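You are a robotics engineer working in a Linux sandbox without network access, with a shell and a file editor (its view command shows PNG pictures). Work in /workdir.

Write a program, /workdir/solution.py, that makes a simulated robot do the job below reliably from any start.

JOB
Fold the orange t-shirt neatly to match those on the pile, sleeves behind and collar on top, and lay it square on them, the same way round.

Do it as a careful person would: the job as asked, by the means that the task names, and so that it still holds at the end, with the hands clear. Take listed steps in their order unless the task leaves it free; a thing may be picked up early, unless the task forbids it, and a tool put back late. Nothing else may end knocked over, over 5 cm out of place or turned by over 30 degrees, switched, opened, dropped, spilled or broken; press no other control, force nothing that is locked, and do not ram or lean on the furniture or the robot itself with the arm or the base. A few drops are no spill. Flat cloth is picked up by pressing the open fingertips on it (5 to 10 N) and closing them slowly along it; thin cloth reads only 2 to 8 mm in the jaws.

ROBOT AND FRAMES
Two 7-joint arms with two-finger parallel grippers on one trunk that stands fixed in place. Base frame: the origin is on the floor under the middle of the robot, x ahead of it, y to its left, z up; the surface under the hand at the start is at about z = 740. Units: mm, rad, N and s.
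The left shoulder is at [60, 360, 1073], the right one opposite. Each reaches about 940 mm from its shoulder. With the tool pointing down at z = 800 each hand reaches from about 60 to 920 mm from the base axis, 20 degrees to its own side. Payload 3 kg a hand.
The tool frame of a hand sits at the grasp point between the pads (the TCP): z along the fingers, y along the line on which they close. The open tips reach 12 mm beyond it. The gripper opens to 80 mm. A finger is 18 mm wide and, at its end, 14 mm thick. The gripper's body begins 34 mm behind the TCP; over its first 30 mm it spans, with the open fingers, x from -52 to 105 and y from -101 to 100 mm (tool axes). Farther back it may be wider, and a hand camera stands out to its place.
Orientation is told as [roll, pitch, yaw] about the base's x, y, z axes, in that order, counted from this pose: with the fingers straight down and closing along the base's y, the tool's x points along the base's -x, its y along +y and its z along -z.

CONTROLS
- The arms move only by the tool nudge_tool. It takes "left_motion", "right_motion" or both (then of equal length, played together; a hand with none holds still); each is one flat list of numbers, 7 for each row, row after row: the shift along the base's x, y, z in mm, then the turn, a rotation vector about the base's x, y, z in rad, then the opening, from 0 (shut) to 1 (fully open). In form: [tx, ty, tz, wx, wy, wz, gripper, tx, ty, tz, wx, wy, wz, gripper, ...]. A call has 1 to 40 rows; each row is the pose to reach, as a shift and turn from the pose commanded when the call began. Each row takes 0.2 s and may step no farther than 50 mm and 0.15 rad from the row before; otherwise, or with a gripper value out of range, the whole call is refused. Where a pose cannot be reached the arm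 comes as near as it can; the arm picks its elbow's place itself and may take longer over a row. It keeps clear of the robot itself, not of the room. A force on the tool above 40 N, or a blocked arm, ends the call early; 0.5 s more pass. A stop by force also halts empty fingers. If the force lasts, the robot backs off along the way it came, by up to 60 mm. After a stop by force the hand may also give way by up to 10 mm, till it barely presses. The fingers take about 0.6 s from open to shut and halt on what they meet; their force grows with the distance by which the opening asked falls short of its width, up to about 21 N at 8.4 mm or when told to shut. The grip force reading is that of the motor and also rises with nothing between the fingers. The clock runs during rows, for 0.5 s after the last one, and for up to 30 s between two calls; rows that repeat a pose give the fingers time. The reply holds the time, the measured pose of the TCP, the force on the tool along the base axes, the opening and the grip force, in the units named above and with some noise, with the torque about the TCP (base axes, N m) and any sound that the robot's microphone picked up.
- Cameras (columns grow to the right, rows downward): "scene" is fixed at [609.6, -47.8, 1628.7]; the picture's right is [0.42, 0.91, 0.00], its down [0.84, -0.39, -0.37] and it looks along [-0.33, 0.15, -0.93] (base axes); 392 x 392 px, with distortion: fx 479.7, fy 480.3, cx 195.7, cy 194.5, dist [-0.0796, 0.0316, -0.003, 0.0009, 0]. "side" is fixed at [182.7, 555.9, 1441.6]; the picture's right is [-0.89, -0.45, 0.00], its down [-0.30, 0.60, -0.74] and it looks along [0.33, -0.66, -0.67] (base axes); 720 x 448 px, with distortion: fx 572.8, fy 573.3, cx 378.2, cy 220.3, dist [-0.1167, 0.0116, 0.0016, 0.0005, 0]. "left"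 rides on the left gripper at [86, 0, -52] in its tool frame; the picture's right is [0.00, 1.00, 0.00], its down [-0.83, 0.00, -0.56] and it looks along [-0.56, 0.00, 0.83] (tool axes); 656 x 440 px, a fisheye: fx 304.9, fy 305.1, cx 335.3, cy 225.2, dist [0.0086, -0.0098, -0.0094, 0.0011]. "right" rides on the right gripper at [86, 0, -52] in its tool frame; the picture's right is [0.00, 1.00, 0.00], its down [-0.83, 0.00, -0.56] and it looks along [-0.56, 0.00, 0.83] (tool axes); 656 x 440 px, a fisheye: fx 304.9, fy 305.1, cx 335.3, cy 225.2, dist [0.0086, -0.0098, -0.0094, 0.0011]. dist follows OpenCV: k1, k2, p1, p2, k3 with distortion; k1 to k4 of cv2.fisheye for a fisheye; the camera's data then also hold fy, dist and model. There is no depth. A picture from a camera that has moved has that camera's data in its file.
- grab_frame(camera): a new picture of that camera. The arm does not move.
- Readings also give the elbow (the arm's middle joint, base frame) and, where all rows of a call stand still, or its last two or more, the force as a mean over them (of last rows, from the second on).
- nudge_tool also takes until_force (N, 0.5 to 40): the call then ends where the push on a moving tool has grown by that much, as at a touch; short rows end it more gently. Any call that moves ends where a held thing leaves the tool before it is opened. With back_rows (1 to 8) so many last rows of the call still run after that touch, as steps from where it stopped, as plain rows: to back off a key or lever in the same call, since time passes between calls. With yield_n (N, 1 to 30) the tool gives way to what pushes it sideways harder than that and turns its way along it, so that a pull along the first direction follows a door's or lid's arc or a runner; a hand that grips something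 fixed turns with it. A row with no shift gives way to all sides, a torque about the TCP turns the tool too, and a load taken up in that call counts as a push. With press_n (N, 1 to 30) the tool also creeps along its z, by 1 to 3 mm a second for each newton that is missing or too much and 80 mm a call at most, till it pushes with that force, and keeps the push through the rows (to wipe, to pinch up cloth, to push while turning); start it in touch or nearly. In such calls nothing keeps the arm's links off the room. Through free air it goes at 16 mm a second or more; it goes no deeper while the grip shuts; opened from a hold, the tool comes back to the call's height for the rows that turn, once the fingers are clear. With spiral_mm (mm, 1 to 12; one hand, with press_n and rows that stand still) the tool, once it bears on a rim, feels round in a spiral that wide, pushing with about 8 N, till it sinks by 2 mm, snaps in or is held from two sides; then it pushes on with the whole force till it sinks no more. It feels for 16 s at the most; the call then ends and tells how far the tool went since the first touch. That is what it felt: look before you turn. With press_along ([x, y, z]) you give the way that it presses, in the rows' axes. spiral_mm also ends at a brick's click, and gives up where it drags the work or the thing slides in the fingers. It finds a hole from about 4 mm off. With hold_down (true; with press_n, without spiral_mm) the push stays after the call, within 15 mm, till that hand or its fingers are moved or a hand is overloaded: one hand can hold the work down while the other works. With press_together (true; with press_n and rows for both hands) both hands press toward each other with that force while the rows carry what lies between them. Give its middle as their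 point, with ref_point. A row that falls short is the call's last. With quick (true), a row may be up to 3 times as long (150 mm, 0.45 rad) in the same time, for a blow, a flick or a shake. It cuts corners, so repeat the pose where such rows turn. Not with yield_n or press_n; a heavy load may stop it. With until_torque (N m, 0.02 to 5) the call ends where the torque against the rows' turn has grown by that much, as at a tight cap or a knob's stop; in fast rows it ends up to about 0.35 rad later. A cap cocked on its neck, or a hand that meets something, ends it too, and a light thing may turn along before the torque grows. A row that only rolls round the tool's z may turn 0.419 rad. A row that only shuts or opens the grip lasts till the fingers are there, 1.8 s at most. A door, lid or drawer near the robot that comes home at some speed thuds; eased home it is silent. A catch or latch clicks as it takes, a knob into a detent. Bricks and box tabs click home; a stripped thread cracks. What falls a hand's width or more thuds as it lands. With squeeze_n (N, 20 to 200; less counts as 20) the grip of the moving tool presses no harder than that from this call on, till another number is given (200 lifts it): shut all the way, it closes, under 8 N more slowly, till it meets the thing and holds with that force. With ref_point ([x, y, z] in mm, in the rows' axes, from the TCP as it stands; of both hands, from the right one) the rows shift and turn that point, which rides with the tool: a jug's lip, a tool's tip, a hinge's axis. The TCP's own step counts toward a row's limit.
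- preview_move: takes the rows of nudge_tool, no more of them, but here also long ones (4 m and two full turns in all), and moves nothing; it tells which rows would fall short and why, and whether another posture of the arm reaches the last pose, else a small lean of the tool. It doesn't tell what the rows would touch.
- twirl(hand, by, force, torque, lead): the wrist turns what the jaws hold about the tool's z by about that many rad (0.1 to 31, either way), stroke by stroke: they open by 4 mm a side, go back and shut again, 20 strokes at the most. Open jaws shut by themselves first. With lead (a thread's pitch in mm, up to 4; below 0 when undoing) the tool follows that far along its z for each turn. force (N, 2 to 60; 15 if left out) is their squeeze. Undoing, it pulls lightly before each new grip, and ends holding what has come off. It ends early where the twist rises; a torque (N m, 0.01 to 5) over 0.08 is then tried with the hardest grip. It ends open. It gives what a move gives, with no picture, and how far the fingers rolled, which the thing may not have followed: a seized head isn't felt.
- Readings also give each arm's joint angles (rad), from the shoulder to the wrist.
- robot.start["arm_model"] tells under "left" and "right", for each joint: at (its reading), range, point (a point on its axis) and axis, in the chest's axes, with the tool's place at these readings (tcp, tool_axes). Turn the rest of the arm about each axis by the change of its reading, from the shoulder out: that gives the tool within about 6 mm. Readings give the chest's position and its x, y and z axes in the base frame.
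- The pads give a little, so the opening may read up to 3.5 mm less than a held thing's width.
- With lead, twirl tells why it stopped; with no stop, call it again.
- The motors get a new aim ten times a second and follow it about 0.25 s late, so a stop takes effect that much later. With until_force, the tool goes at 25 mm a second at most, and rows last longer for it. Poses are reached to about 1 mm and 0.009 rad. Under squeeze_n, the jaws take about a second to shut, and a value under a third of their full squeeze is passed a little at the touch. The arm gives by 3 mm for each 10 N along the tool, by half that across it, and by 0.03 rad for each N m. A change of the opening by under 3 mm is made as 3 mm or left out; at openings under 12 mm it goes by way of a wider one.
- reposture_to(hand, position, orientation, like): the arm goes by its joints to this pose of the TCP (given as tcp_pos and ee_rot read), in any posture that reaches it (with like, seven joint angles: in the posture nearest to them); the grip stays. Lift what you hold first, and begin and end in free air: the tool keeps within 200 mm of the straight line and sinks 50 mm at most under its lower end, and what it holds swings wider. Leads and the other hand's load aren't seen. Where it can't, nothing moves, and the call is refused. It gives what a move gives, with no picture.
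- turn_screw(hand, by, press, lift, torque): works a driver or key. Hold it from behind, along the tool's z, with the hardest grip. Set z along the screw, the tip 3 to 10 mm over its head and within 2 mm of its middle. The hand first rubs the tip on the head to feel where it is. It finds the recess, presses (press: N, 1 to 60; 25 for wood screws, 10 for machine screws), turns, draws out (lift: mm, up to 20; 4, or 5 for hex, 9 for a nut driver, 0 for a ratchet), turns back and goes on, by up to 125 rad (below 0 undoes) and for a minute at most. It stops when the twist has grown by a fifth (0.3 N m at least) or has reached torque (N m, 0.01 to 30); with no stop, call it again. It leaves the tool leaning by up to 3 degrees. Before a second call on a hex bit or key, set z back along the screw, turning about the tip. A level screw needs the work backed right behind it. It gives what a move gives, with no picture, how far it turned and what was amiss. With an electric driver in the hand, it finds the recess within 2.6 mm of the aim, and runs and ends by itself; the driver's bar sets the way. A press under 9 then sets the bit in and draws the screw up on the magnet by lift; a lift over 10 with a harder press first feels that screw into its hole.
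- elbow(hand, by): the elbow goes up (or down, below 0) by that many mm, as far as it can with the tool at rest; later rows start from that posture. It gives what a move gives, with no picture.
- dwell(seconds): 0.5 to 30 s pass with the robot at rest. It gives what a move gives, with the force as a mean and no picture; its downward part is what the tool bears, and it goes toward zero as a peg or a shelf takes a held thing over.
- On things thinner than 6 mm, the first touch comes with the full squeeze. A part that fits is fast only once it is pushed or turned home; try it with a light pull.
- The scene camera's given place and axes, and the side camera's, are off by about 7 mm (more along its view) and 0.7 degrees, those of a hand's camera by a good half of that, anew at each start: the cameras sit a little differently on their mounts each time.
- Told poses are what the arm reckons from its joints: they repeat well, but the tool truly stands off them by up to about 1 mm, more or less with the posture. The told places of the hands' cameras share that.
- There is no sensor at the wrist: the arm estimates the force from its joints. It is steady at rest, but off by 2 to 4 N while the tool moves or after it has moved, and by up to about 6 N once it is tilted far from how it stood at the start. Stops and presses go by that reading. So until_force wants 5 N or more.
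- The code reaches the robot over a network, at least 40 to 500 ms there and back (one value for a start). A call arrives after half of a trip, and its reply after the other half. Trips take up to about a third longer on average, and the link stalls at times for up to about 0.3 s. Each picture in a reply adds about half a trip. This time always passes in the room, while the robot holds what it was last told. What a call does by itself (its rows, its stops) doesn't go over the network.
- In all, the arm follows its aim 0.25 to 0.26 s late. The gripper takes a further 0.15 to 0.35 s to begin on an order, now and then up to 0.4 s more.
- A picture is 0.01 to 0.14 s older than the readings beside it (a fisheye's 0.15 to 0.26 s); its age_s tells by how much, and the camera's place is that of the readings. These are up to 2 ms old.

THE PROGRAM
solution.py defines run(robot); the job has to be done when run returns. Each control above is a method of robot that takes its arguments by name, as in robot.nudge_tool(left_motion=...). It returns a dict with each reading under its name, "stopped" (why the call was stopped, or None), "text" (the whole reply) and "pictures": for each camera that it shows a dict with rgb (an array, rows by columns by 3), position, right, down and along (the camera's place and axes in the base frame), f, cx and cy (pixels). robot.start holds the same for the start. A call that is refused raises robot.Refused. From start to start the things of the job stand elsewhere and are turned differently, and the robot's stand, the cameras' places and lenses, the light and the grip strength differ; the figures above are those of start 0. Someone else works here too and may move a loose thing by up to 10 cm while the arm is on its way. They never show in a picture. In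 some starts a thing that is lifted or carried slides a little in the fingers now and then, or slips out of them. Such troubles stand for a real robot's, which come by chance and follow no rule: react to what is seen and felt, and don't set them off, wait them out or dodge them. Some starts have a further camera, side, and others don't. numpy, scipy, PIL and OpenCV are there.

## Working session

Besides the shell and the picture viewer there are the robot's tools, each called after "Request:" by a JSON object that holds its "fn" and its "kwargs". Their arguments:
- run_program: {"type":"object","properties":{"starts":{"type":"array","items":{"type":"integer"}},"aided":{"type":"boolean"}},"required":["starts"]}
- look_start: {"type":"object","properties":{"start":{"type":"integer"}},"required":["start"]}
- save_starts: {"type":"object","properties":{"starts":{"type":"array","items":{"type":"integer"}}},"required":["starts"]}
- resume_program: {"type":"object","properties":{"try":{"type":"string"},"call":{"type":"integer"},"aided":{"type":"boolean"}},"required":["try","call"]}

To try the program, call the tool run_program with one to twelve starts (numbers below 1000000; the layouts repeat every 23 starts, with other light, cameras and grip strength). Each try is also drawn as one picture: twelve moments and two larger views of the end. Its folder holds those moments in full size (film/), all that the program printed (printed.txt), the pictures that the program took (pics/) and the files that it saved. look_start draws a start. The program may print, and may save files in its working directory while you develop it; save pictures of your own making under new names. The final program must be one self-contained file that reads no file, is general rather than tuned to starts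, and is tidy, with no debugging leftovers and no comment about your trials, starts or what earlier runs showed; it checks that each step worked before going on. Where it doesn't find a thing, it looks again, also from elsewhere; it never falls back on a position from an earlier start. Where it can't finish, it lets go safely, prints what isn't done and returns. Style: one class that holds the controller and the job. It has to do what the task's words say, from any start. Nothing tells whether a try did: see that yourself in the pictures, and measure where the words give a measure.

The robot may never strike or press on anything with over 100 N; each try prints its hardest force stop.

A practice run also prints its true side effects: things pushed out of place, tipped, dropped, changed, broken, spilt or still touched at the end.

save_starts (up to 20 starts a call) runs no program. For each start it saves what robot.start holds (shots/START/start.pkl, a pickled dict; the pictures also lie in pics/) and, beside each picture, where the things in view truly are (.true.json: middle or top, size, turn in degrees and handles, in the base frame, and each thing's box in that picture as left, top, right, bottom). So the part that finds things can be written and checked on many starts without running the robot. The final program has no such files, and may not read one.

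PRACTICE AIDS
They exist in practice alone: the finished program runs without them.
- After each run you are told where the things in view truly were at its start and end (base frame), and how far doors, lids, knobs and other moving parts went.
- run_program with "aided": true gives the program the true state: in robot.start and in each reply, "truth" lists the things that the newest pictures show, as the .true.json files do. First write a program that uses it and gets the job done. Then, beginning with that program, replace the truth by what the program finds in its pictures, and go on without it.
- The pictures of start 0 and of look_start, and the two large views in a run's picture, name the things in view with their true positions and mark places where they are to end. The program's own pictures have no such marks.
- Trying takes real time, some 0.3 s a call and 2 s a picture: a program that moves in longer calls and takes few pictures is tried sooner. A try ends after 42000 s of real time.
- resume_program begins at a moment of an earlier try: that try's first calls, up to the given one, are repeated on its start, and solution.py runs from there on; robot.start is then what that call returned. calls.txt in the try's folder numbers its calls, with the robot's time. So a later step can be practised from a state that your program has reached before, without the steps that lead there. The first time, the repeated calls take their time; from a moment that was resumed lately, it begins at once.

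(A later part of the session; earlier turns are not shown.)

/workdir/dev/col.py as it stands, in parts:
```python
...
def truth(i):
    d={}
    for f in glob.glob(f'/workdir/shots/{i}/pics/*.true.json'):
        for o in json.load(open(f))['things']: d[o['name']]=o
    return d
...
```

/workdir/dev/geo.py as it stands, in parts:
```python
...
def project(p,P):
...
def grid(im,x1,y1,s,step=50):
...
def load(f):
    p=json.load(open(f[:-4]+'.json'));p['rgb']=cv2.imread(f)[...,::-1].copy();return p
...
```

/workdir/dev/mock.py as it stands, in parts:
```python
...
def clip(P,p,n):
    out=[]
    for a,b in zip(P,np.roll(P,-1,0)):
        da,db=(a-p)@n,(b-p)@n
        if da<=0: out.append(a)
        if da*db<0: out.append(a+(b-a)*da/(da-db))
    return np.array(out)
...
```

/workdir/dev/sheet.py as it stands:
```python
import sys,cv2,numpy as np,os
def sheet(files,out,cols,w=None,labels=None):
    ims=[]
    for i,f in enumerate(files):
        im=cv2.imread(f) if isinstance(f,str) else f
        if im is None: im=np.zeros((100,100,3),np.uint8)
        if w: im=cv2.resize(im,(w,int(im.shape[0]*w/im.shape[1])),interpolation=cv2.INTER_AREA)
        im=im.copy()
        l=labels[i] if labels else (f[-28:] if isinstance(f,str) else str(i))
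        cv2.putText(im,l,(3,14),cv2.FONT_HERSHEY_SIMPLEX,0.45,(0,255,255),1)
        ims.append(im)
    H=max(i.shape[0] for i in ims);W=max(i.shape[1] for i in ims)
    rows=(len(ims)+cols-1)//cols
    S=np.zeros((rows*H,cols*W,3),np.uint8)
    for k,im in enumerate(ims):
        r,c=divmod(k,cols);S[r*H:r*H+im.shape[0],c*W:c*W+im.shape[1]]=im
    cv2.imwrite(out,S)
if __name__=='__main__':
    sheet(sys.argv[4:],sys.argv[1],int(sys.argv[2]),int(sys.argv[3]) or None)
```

```bash
cd /workdir && ls runs/008_start0/pics | grep png | tr '\n' ' ' && python3 - <<'E'
import sys,glob; sys.path.insert(0,'dev')
from sheet import sheet
import cv2
fs=[];lab=[]
for s in (0,1,12,6):
    P=sorted(glob.glob(f'runs/008_start{s}/pics/*.png'))
    for f in P[-3],P[-2],P[-1]:
        im=cv2.imread(f)
        if 'right' in f: im=cv2.resize(im[60:290,165:505],(656,440),interpolation=cv2.INTER_CUBIC)
        else: im=cv2.resize(im,(656,440))
        fs.append(im);lab.append(f[5:])
sheet(fs,'/tmp/a.png',3,520,lab)
E
```

```text
000_left.png 000_right.png 000_scene.png 000_side.png 002_left.png 003_right.png 006_right.png 007_left.png 011_right.png 012_left.png 019_left.png 021_left.png 022_right.png 027_left.png 028_right.png 035_left.png 037_left.png 038_right.png 043_left.png 044_right.png 051_left.png 052_right.png 056_right.png 060_right.png 062_left.png 063_right.png 064_scene.png 066_left.png 067_right.png 068_side.png 071_left.png 072_right.png 073_side.png 077_right.png 079_right.png 080_left.png 081_side.png 
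```

View /tmp/a.png

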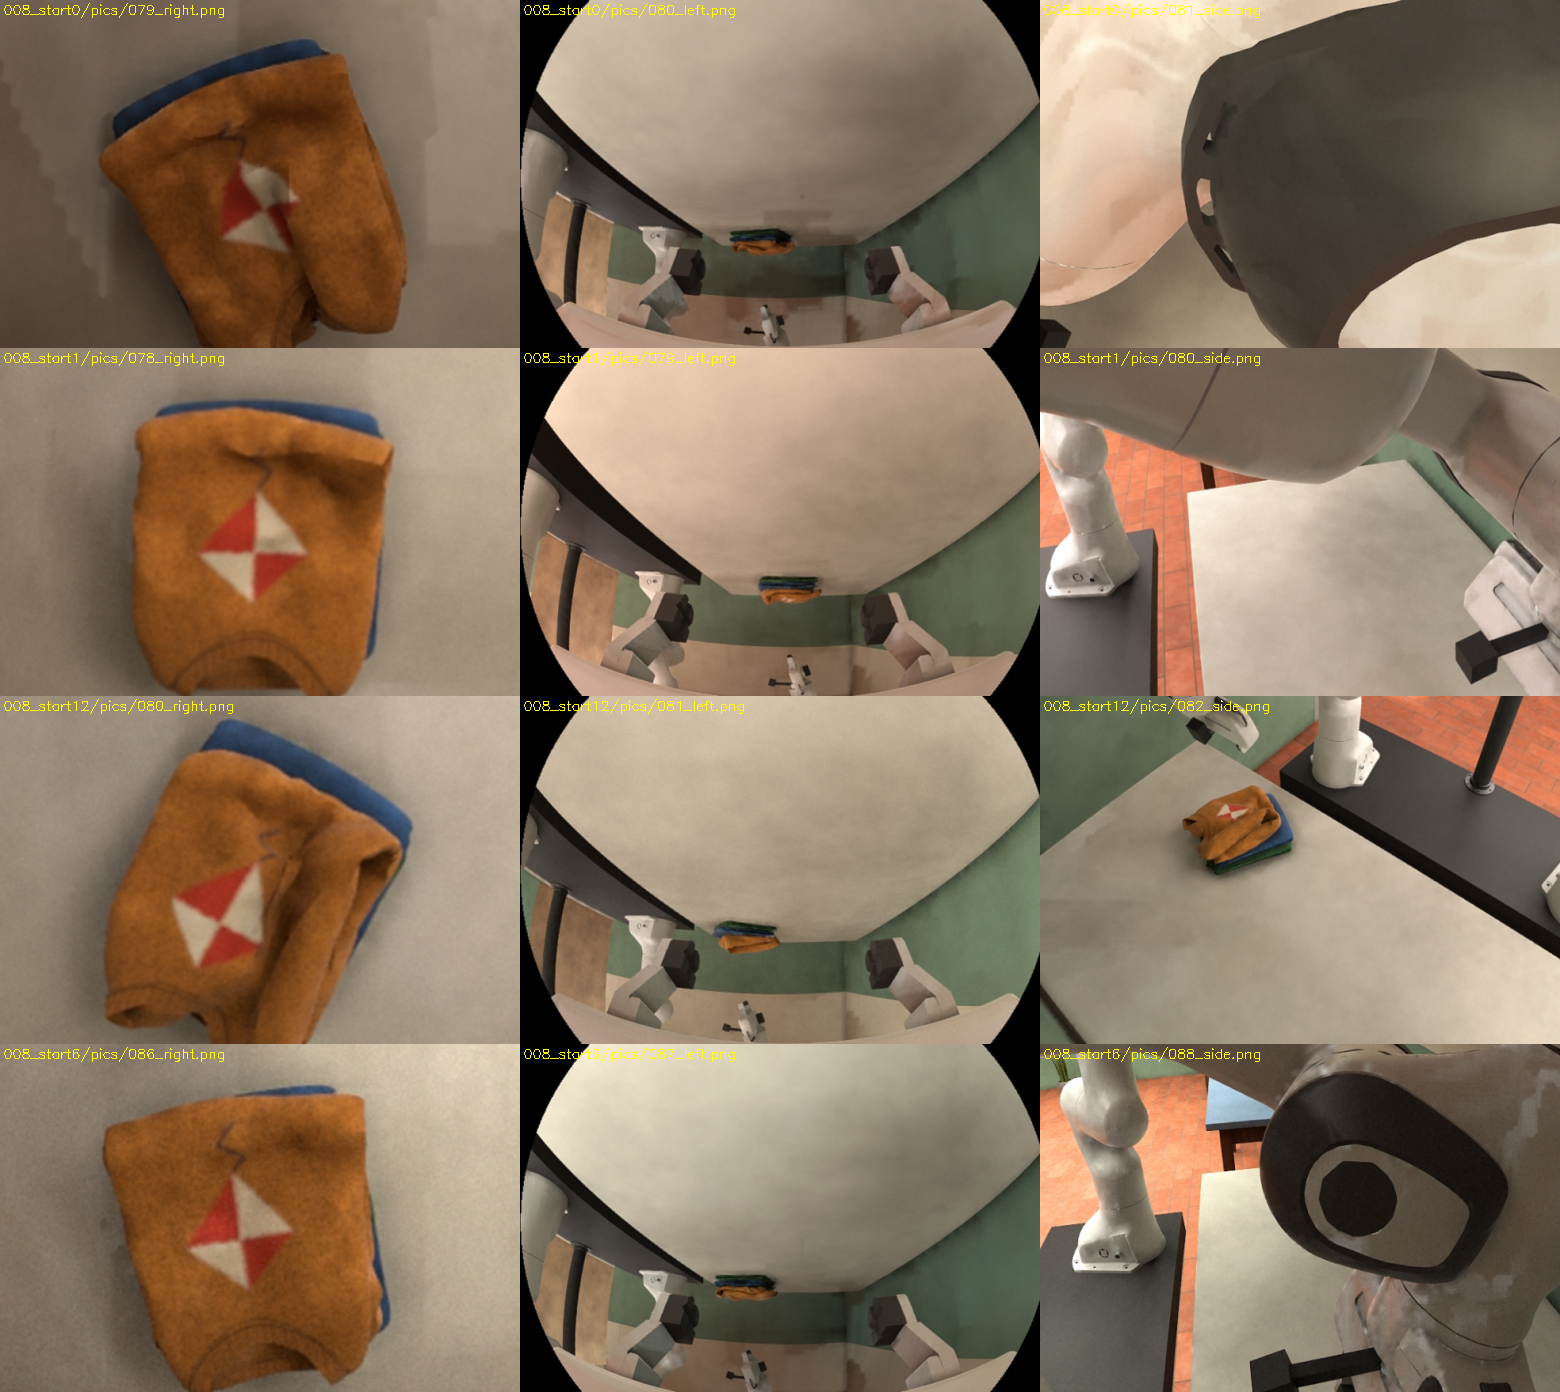

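View /workdir/runs/008_start1/film.png

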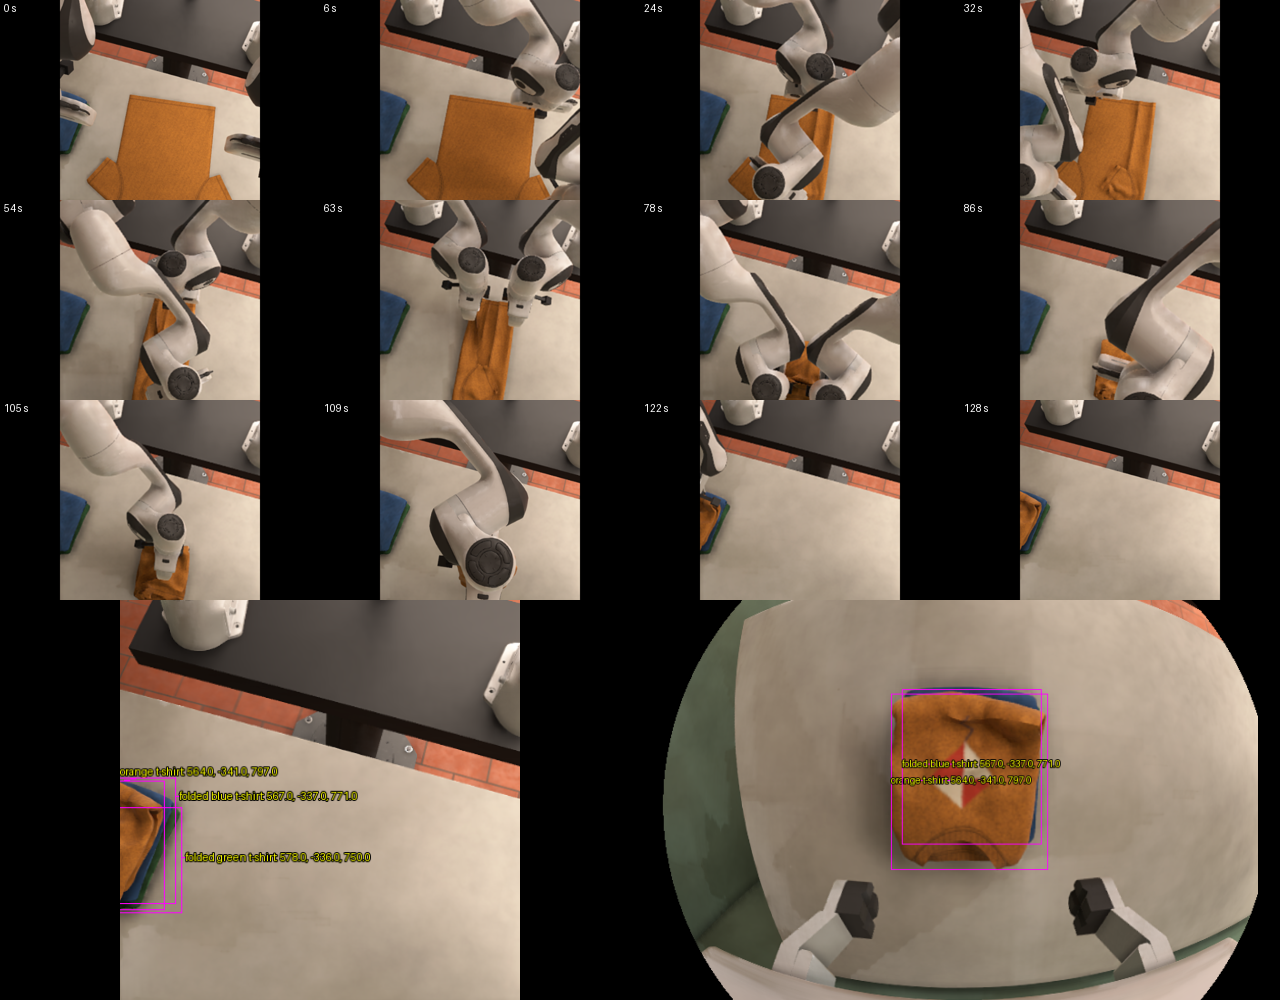

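```bash
cd /workdir && cat > dev/rect.py <<'E'
import sys,glob,re; sys.path.insert(0,'/workdir/dev')
from geo import *; from sheet import sheet
def rect(f,c,a,hu,hv,z,s=1.0,gain=1.0):
    p=load(f); u=np.array([np.cos(a),np.sin(a)]);v=np.array([-u[1],u[0]])
    U,V=np.meshgrid(np.arange(hu,-hu,-s),np.arange(hv,-hv,-s),indexing='ij')
    P=np.concatenate([np.array(c)+U[...,None]*u+V[...,None]*v,np.full(U.shape+(1,),float(z))],-1)
    x,y=project(p,P); im=cv2.remap(p['rgb'],x.astype(np.float32),y.astype(np.float32),cv2.INTER_CUBIC)[...,::-1].astype(np.float32)
    return np.clip(im*(200/np.percentile(im.max(2),90)),0,255).astype(np.uint8)
def high(d,cam):
    return [f for f in sorted(glob.glob(f'{d}/pics/*_{cam}.png'))[1:] if load(f)['position'][2]>1060 and load(f)['along'][2]<-0.85]
E
python3 - <<'E'
import sys; sys.path.insert(0,'/workdir/dev')
from rect import *; from col import truth
ims=[];lab=[]
for V,s in enumerate([0,1,3,11,8,12,17,18,19,22,6,14]):
    o=truth(s)['orange t-shirt'];k=np.array(o['own_corners'])[:,:2];O=(k[0]+k[1])/2;ax=np.array(o['neck'][:2])-O;a=np.arctan2(ax[1],ax[0])
    F=high(f'runs/008_start{s}','left')
    if len(F)>1:
        ims.append(rect(F[min(2,len(F)-1)],O+ax/2,a,250,140,746,0.9));lab.append(f's{s} A{V%6} B{(V+1+V//6*2)%6 if len(F)>2 else "-"}')
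sheet(ims,'/tmp/a.png',5,None,lab)
E
for s in 0 1 3 11 12 18 19 22 6 14; do echo == $s; grep "^{'origin\|MISSED" runs/008_start$s/printed.txt | tail -n +2 | cut -c1-150 | sed "s/'//g"; done
```

```text
== 0
{origin: [270.2, 118.4], angle: -1.5, scale: 0.982, creases: {1: [84.7, 85.6]}, misfit: 3.1, jut: 1.8}
{origin: [272.6, 113.9], angle: -1.8, length: 432.4, width: 178.2, taper: -12.7, skew: -0.4, collar: 1.0, jut: 2.1}
{origin: [478.1, 103.8], angle: -1.4, length: 222.1, width: 183.7, taper: -10.0, skew: -0.1, collar: 2.5, jut: 2.0} {origin: [365.5,
{origin: [382.3, -374.3], angle: 23.4, length: 219.9, width: 174.8, taper: -15.7, skew: 1.5, collar: 11.7, jut: 6.1} [18.00155034 -0.3
== 1
{origin: [361.1, 59.3], angle: 8.0, scale: 0.989, creases: {1: [85.4, 80.7]}, misfit: 3.3, jut: 1.8}
{origin: [364.4, 61.9], angle: 6.4, length: 434.4, width: 173.2, taper: 12.8, skew: -1.6, collar: 5.9, jut: 5.0}
{origin: [522.3, 74.6], angle: 9.0, length: 220.0, width: 177.6, taper: -18.2, skew: -0.5, collar: 3.0, jut: 3.2} {origin: [456.5, -
{origin: [468.8, -338.8], angle: -4.5, length: 213.5, width: 175.6, taper: 0.2, skew: 1.7, collar: 2.1, jut: 4.2} [12.31185157 -1.4390
== 3
{origin: [314.7, -30.1], angle: 8.8, scale: 0.99, creases: {1: [71.6, 87.2]}, misfit: 4.9, jut: 2.0}
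{origin: [319.1, -46.9], angle: 9.0, length: 437.2, width: 179.2, taper: -6.2, skew: 0.8, collar: 5.8, jut: 2.2}
== 11
{origin: [261.2, 7.2], angle: 8.7, scale: 0.987, creases: {1: [86.9, 72.5]}, misfit: 3.0, jut: 2.6}
== 12
{origin: [269.3, 12.7], angle: 0.6, scale: 0.991, creases: {1: [84.1, 73.7]}, misfit: 5.2, jut: 2.8}
{origin: [275.5, 10.9], angle: -0.9, length: 434.5, width: 175.9, taper: -8.9, skew: 0.7, collar: 5.2, jut: 2.4}
{origin: [483.3, 2.8], angle: 0.3, length: 225.4, width: 181.1, taper: -7.8, skew: 0.8, collar: 6.7, jut: 4.6} {origin: [300.3, -350
{origin: [319.0, -372.6], angle: -23.8, length: 221.1, width: 169.7, taper: 7.9, skew: 1.4, collar: 8.1, jut: 5.0} [ 26.60672768 -10.6
== 18
{origin: [348.4, -90.2], angle: 7.8, scale: 0.994, creases: {1: [85.0, 92.0]}, misfit: 1.8, jut: 1.8}
== 19
{origin: [274.3, 3.8], angle: 6.2, scale: 0.991, creases: {1: [69.0, 90.9]}, misfit: 4.9, jut: 3.0}
== 22
{origin: [310.6, 175.0], angle: -3.1, scale: 0.984, creases: {1: [73.4, 87.6]}, misfit: 3.3, jut: 2.2}
{origin: [313.1, 161.4], angle: -2.7, length: 433.9, width: 181.8, taper: 1.2, skew: 1.2, collar: 3.7, jut: 1.8}
== 6
   MISSED right
{origin: [319.2, 129.5], angle: -1.7, scale: 0.998, creases: {1: [79.1, 79.8]}, misfit: 3.1, jut: 1.8}
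{origin: [322.0, 120.5], angle: -1.9, length: 440.2, width: 176.2, taper: -10.8, skew: -0.6, collar: 6.9, jut: 1.8}
{origin: [520.9, 104.5], angle: -1.1, length: 214.1, width: 179.8, taper: -17.8, skew: -1.0, collar: 4.8, jut: 2.2} {origin: [292.7,
{origin: [297.2, -367.7], angle: 9.9, length: 218.1, width: 172.6, taper: -22.1, skew: 3.9, collar: -5.8, jut: 4.0} [5.0818209  1.9923
== 14
{origin: [269.8, -80.6], angle: 12.2, scale: 0.988, creases: {1: [69.3, 89.9]}, misfit: 5.2, jut: 2.5}
{origin: [276.4, -85.5], angle: 12.4, length: 432.1, width: 170.8, taper: 20.2, skew: 1.1, collar: 4.5, jut: 3.5}
```

View /tmp/a.png

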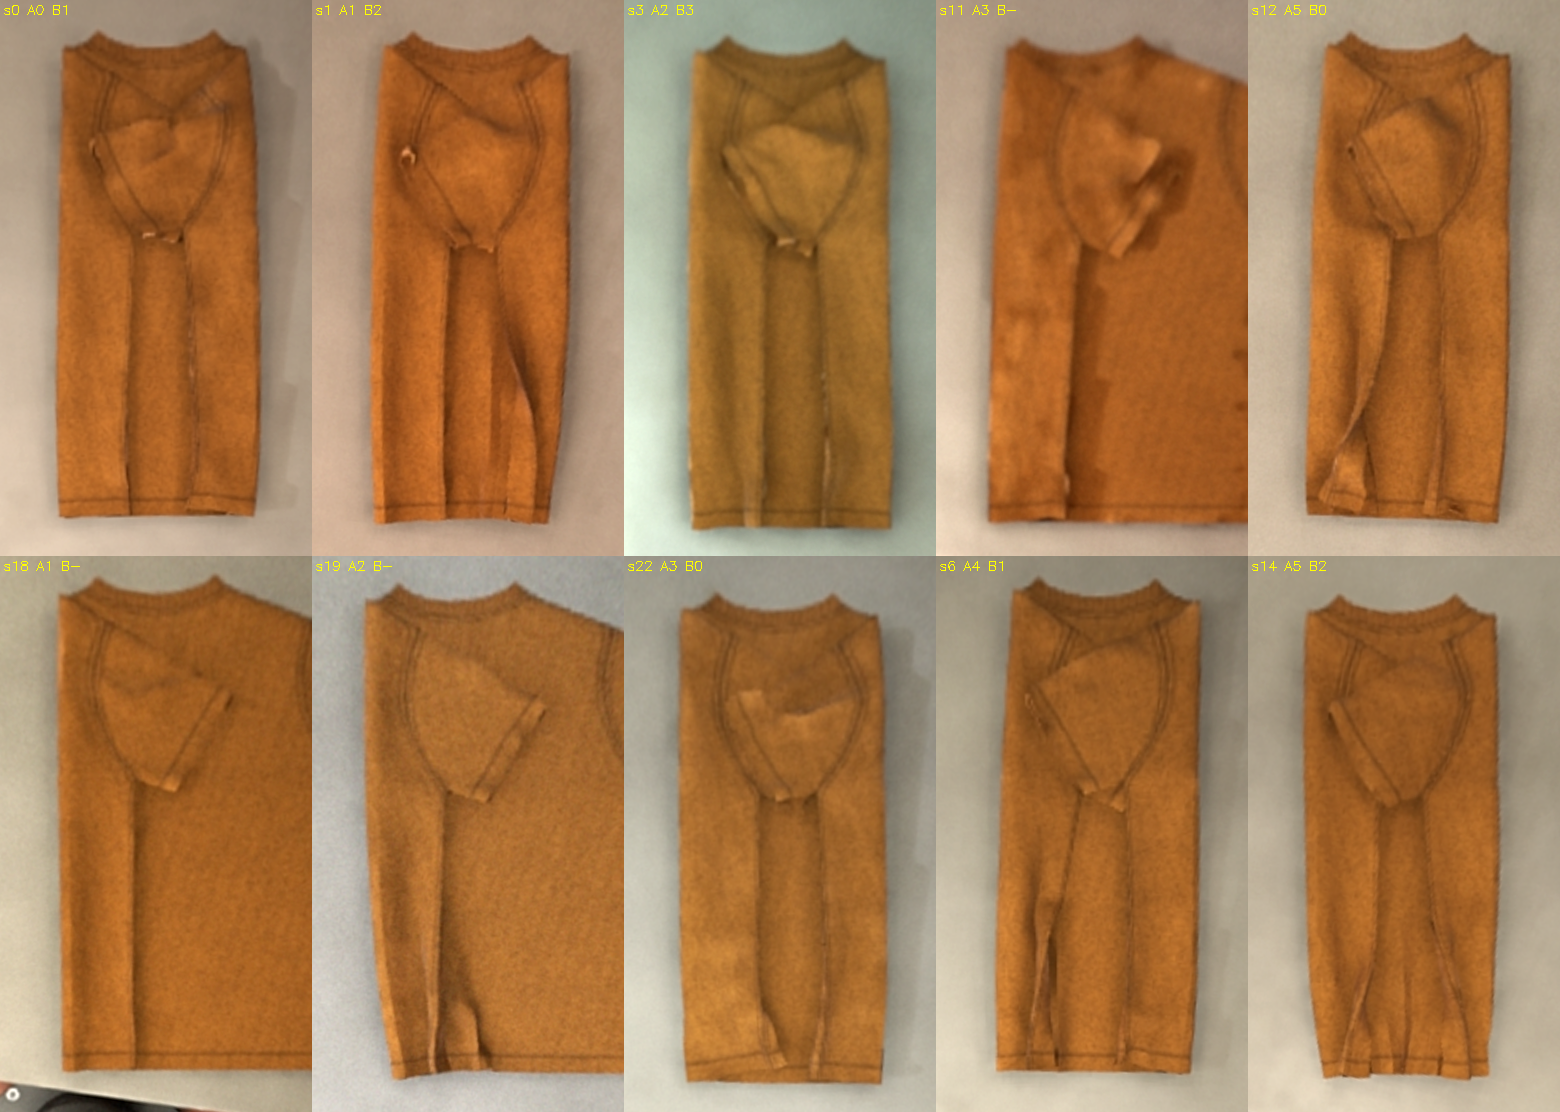

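```bash
cd /workdir && python3 - <<'E'
import sys; sys.path.insert(0,'/workdir/dev')
from rect import *; from col import truth
ims=[];lab=[]
for s in (0,1,12,6):
    d=f'runs/008_start{s}'
    L=sorted(glob.glob(d+'/pics/*_left.png'));R=sorted(glob.glob(d+'/pics/*_right.png'))
    def crop(f,x0,y0,x1,y1,flip=False):
        im=cv2.imread(f)[y0:y1,x0:x1]
        if flip: im=im[::-1,::-1]
        return cv2.resize(im,(390,330),interpolation=cv2.INTER_CUBIC)
    for f,b,fl in ((L[-5],(170,40,490,310),True),(R[-6],(130,100,530,440),False),(L[-4],(200,150,480,390),True),(R[-5],(100,50,560,440),False)):
        ims.append(crop(f,*b,fl));lab.append(f[5:])
sheet(ims,'/tmp/a.png',4,None,lab)
E
```

```text
(no output)
```

View /tmp/a.png

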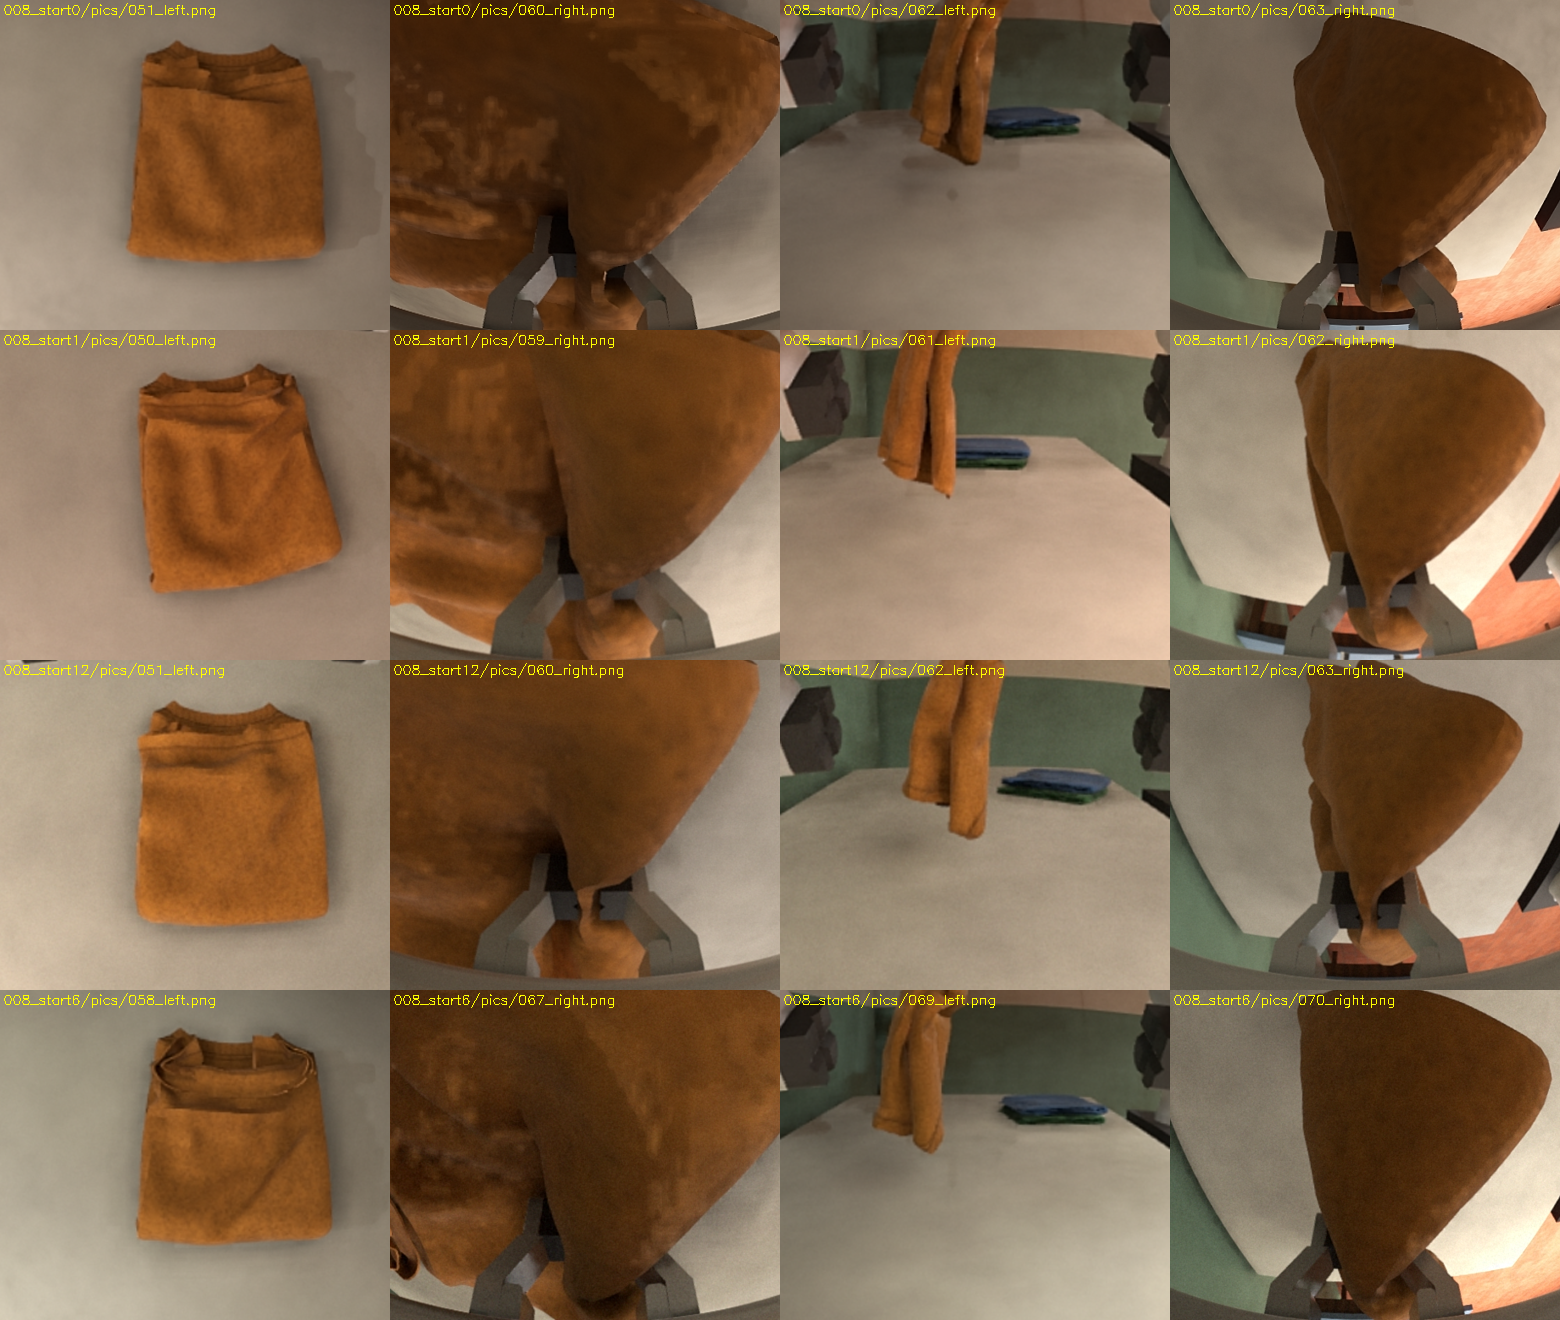

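```bash
cd /workdir && python3 - <<'E'
import sys; sys.path.insert(0,'/workdir/dev')
from rect import *; from col import truth
ims=[];lab=[]
for s in (0,1,12,6):
    d=f'runs/008_start{s}'
    L=sorted(glob.glob(d+'/pics/*_left.png'));R=sorted(glob.glob(d+'/pics/*_right.png'))
    def crop(f,x0,y0,x1,y1,flip=False):
        im=cv2.imread(f)[y0:y1,x0:x1]
        if flip: im=im[::-1,::-1]
        return cv2.resize(im,(390,330),interpolation=cv2.INTER_CUBIC)
    for f,b,fl in ((L[-3],(250,260,400,390),True),(L[-2],(260,260,380,360),True),(R[-3],(60,0,600,440),False),(R[-2],(60,0,600,440),False)):
        ims.append(crop(f,*b,fl));lab.append(f[5:])
sheet(ims,'/tmp/a.png',4,None,lab)
E
for s in 0 1 12 6; do echo == $s; grep "TRUTH {'name': 'orange" runs/008_start$s/printed.txt | sed "s/'//g; s/\.0//g; s/.*top_z/top_z/" ; grep "^#.*rows=26" runs/008_start$s/printed.txt | sed 's/j\[[^]]*\]//g' ; done
```

```text
== 0
top_z: 749, own_corners: [[263, -50, 742], [274, 283, 742], [623, 358, 743], [607, -147, 743]], lies_open: 1, neck: [703, 103, 742]}
top_z: 759, own_corners: [[262, -45, 742], [270, 140, 758], [603, 44, 750], [607, -141, 742]], lies_open: 0.79, neck: [698, 110, 742]}
top_z: 770, own_corners: [[274, 94, 753], [270, 143, 758], [602, 40, 748], [612, 159, 758]], lies_open: 0.53, neck: [697, 103, 742]}
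top_z: 776, own_corners: [[672, 80, 748], [683, 139, 747], [598, 40, 747], [610, 159, 750]], lies_open: 0.27, neck: [693, 104, 742]}
top_z: 1018, own_corners: [[624, 77, 825], [604, 136, 819], [562, 62, 893], [587, 148, 885]], lies_open: 0.1, neck: [621, 111, 809]}
top_z: 830, own_corners: [[529, -278, 791], [568, -336, 788], [472, -276, 820], [529, -367, 797]], lies_open: 0.25, neck: [559, -297, 783]}
#4 t=8.8 real=28 rows=26  | l [596.9, 337.4, 807.4] r[0, 0, 30] Fz3.4 w36.0 g0  | r [300.7, 267.2, 806.9] r[0, 0, -2] Fz0.5 w36.5 g0 
#8 t=19.6 real=375 rows=26  | l [608.3, 332.1, 754.4] r[0, 0, 30] Fz8.6 w2.6 g21  | r [294.7, 259.3, 754.3] r[0, 0, -1] Fz8.4 w4.1 g21 
#20 t=50.6 real=971 rows=26  | l [285.0, -24.4, 753.7] r[4, 0, -1] Fz7.2 w4.6 g2  | r [589.3, -112.8, 754.0] r[4, 0, -33] Fz8.6 w4.1 g21 
#32 t=75.9 real=1346 rows=26  | l [295.5, 190.3, 756.3] r[2, 5, -92] Fz8.6 w4.3 g21  | r [293.1, 39.5, 756.0] r[-8, 0, 88] Fz7.3 w4.3 g21 
#45 t=103.0 real=2265 rows=26  | r [520.8, 112.9, 758.1] r[-8, 0, 88] Fz7.8 w7.7 g4 
== 1
top_z: 749, own_corners: [[388, -112, 742], [342, 218, 742], [672, 351, 743], [743, -149, 743]], lies_open: 1, neck: [795, 113, 742]}
top_z: 761, own_corners: [[386, -108, 742], [363, 78, 757], [705, 44, 752], [741, -145, 743]], lies_open: 0.78, neck: [791, 113, 742]}
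top_z: 771, own_corners: [[371, 7, 768], [364, 78, 758], [702, 43, 753], [688, 156, 754]], lies_open: 0.51, neck: [790, 110, 742]}
top_z: 783, own_corners: [[731, 66, 750], [716, 131, 745], [644, 39, 750], [629, 152, 749]], lies_open: 0.26, neck: [730, 106, 742]}
top_z: 1020, own_corners: [[654, 64, 812], [644, 121, 824], [623, 46, 898], [614, 143, 900]], lies_open: 0.1, neck: [647, 107, 809]}
top_z: 837, own_corners: [[654, -307, 789], [648, -392, 793], [592, -286, 803], [580, -403, 802]], lies_open: 0.25, neck: [680, -348, 782]}
#8 t=16.8 real=365 rows=26  | l [660.4, 320.5, 753.9] r[-4, 0, 40] Fz8.9 w2.9 g36  | r [364.6, 198.1, 754.1] r[-4, 0, 8] Fz8.1 w3.6 g37 
#20 t=46.6 real=967 rows=26  | l [399.6, -71.6, 754.6] r[0, 0, 8] Fz7.1 w3.6 g36  | r [723.1, -115.9, 755.2] r[0, 0, -23] Fz7.6 w4.3 g8 
#32 t=71.4 real=1331 rows=26  | l [381.6, 136.9, 756.5] r[1, 0, -84] Fz8.9 w4.0 g36  | r [404.8, -7.3, 756.5] r[0, 0, 97] Fz7.5 w2.9 g37 
#46 t=105.2 real=2384 rows=26  | r [561.4, 85.8, 758.6] r[-8, 0, 99] Fz7.5 w7.9 g14 
== 12
top_z: 748, own_corners: [[275, -157, 742], [272, 176, 742], [617, 266, 743], [623, -239, 743]], lies_open: 1, neck: [708, 14, 742]}
top_z: 771, own_corners: [[274, -152, 742], [285, 74, 754], [619, 4, 755], [622, -232, 742]], lies_open: 0.76, neck: [700, 13, 742]}
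top_z: 771, own_corners: [[278, -15, 753], [288, 81, 754], [620, 6, 749], [616, 61, 753]], lies_open: 0.51, neck: [701, 13, 742]}
top_z: 786, own_corners: [[683, -24, 746], [679, 69, 757], [619, 5, 749], [617, 59, 748]], lies_open: 0.27, neck: [700, 11, 742]}
top_z: 1018, own_corners: [[621, -29, 814], [600, 58, 819], [592, 5, 870], [584, 57, 876]], lies_open: 0.1, neck: [574, 8, 796]}
top_z: 851, own_corners: [[515, -399, 784], [449, -464, 794], [456, -419, 811], [428, -466, 807]], lies_open: 0.24, neck: [491, -461, 783]}
#8 t=28.0 real=687 rows=26  | l [609.4, 226.4, 755.1] r[0, 0, 32] Fz7.8 w1.4 g25  | r [289.2, 139.0, 754.7] r[0, 0, 1] Fz8.3 w3.4 g3 
#20 t=54.9 real=1138 rows=26  | l [291.5, -131.6, 755.1] r[0, 0, 1] Fz7.6 w3.1 g25  | r [600.3, -204.3, 754.1] r[0, 0, -31] Fz8.9 w3.6 g25 
#32 t=84.3 real=1935 rows=26  | l [302.0, 85.3, 756.2] r[0, 0, -91] Fz8.5 w3.4 g24  | r [299.1, -66.0, 755.8] r[-1, 0, 89] Fz8.2 w4.8 g8 
#45 t=113.7 real=2503 rows=26  | r [522.5, 8.8, 758.1] r[0, 0, 90] Fz8.2 w7.1 g5 
== 6
top_z: 748, own_corners: [[316, -44, 742], [319, 289, 742], [666, 372, 743], [662, -133, 743]], lies_open: 1, neck: [752, 118, 742]}
top_z: 768, own_corners: [[314, -40, 742], [324, 173, 765], [643, 38, 750], [659, -132, 742]], lies_open: 0.77, neck: [749, 119, 742]}
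top_z: 768, own_corners: [[325, 96, 755], [323, 177, 765], [641, 36, 749], [659, 173, 755]], lies_open: 0.52, neck: [748, 113, 742]}
top_z: 781, own_corners: [[719, 83, 758], [720, 145, 763], [616, 32, 747], [637, 167, 750]], lies_open: 0.25, neck: [722, 107, 742]}
top_z: 1012, own_corners: [[656, 75, 811], [636, 134, 815], [611, 44, 908], [632, 160, 900]], lies_open: 0.1, neck: [634, 111, 806]}
top_z: 825, own_corners: [[485, -283, 788], [491, -376, 790], [395, -282, 808], [419, -402, 799]], lies_open: 0.25, neck: [503, -335, 783]}
#8 t=19.6 real=416 rows=26  | l [651.3, 350.1, 754.9] r[-6, 0, 30] Fz5.8 w1.8 g25  | r [340.3, 270.8, 754.0] r[-6, 0, -1] Fz8.0 w0.0 g19 
#14 t=35.2 real=806 rows=26  | r [340.6, 244.7, 754.9] r[0, 0, -1] Fz7.0 w4.4 g9 
#25 t=66.4 real=1322 rows=26  | l [336.5, -20.0, 754.2] r[4, 0, -2] Fz8.0 w3.1 g25  | r [641.5, -107.2, 754.1] r[4, 0, -33] Fz7.5 w4.2 g16 
#37 t=93.0 real=2247 rows=26  | l [358.8, 187.9, 757.6] r[1, 0, -92] Fz7.5 w3.9 g25  | r [358.9, 45.9, 756.8] r[0, 0, 88] Fz7.8 w4.0 g25 
#51 t=124.1 real=2698 rows=26  | r [571.8, 112.6, 759.5] r[-10, 0, 89] Fz7.6 w8.8 g22 
```

View /tmp/a.png

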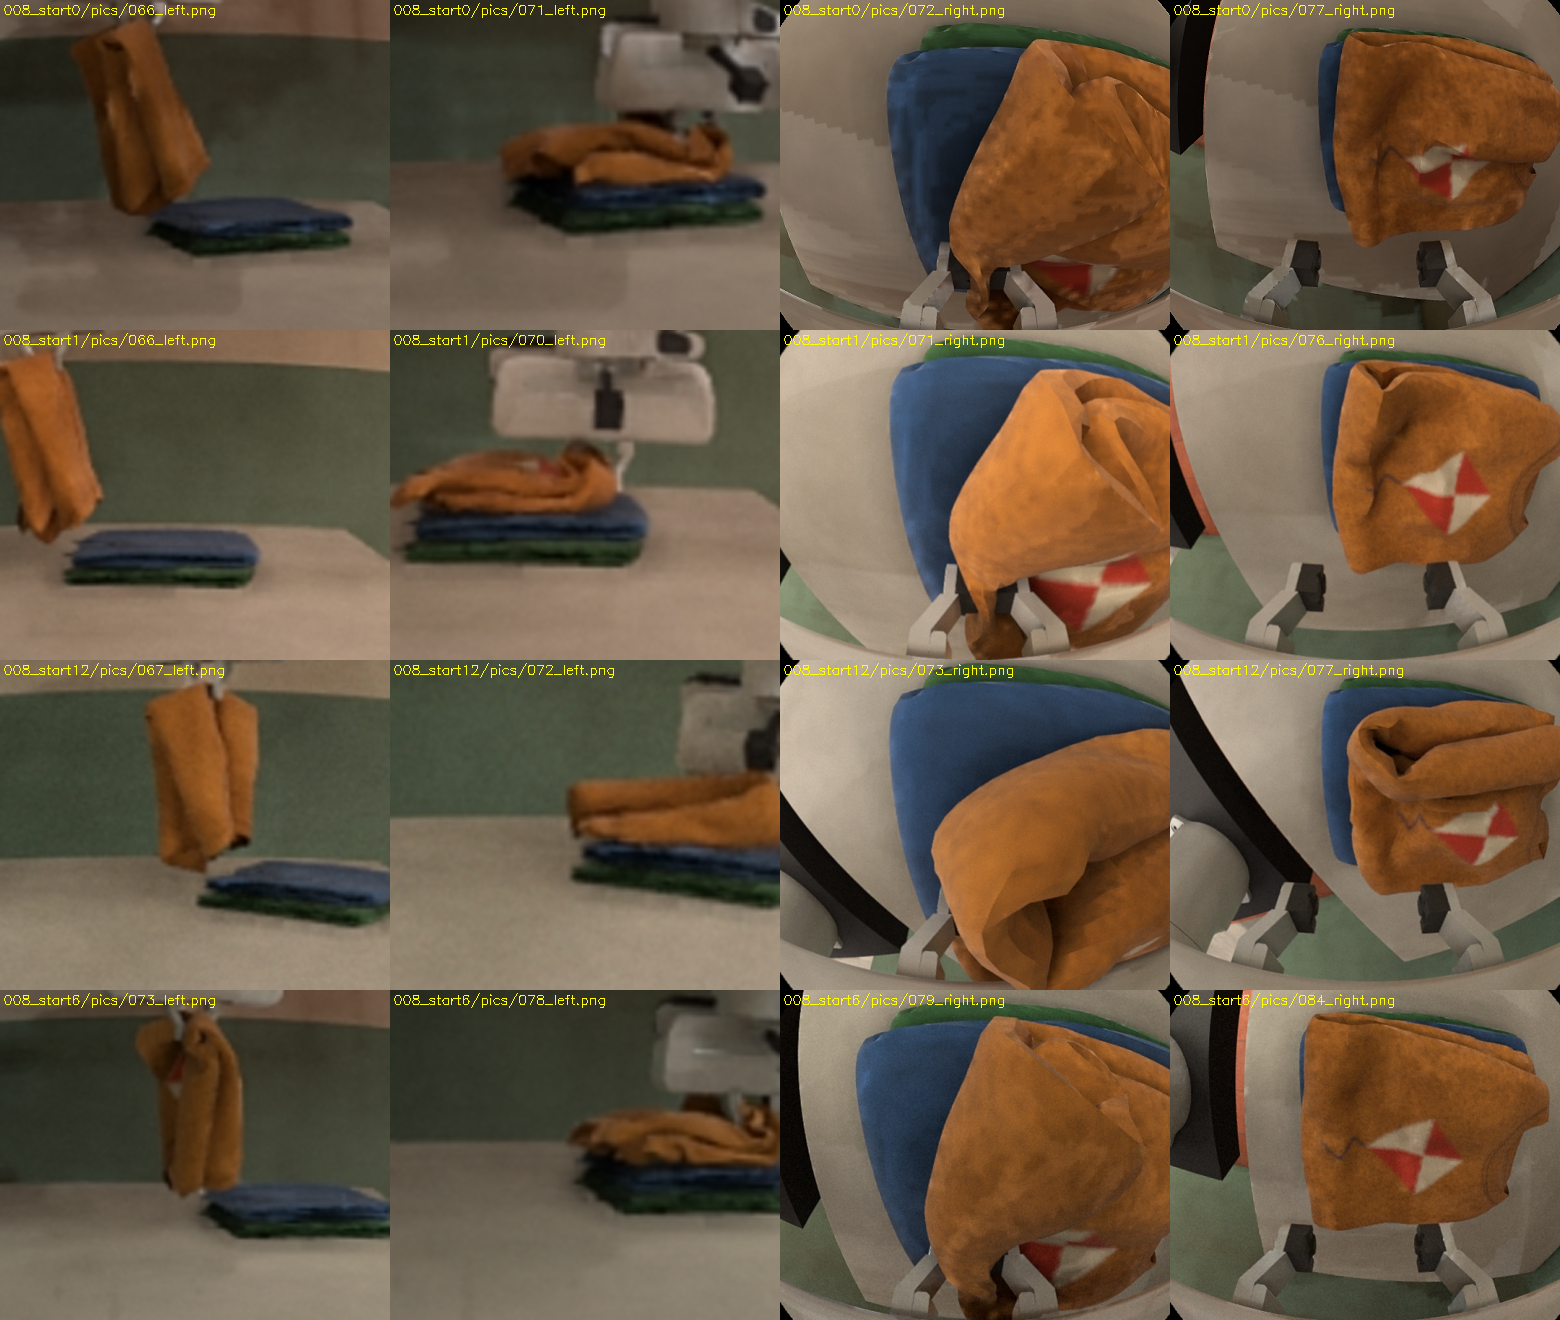

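```bash
cd /workdir && python3 - <<'E'
import sys; sys.path.insert(0,'/workdir/dev')
from rect import *
ims=[];lab=[]
for s,cam,k in ((1,'left',-2),(6,'left',-2),(12,'side',-1),(18,'right',1),(8,'right',1),(18,'side',0)):
    f=sorted(glob.glob(f'runs/008_start{s}/pics/*_{cam}.png'))[k]
    ims.append(grid(top(load(f),740,100,1400,-1100,700,3.5)[...,::-1],1400,700,3.5,200));lab.append(f[5:])
sheet(ims,'/tmp/a.png',3,None,lab)
E
```

```text
(no output)
```

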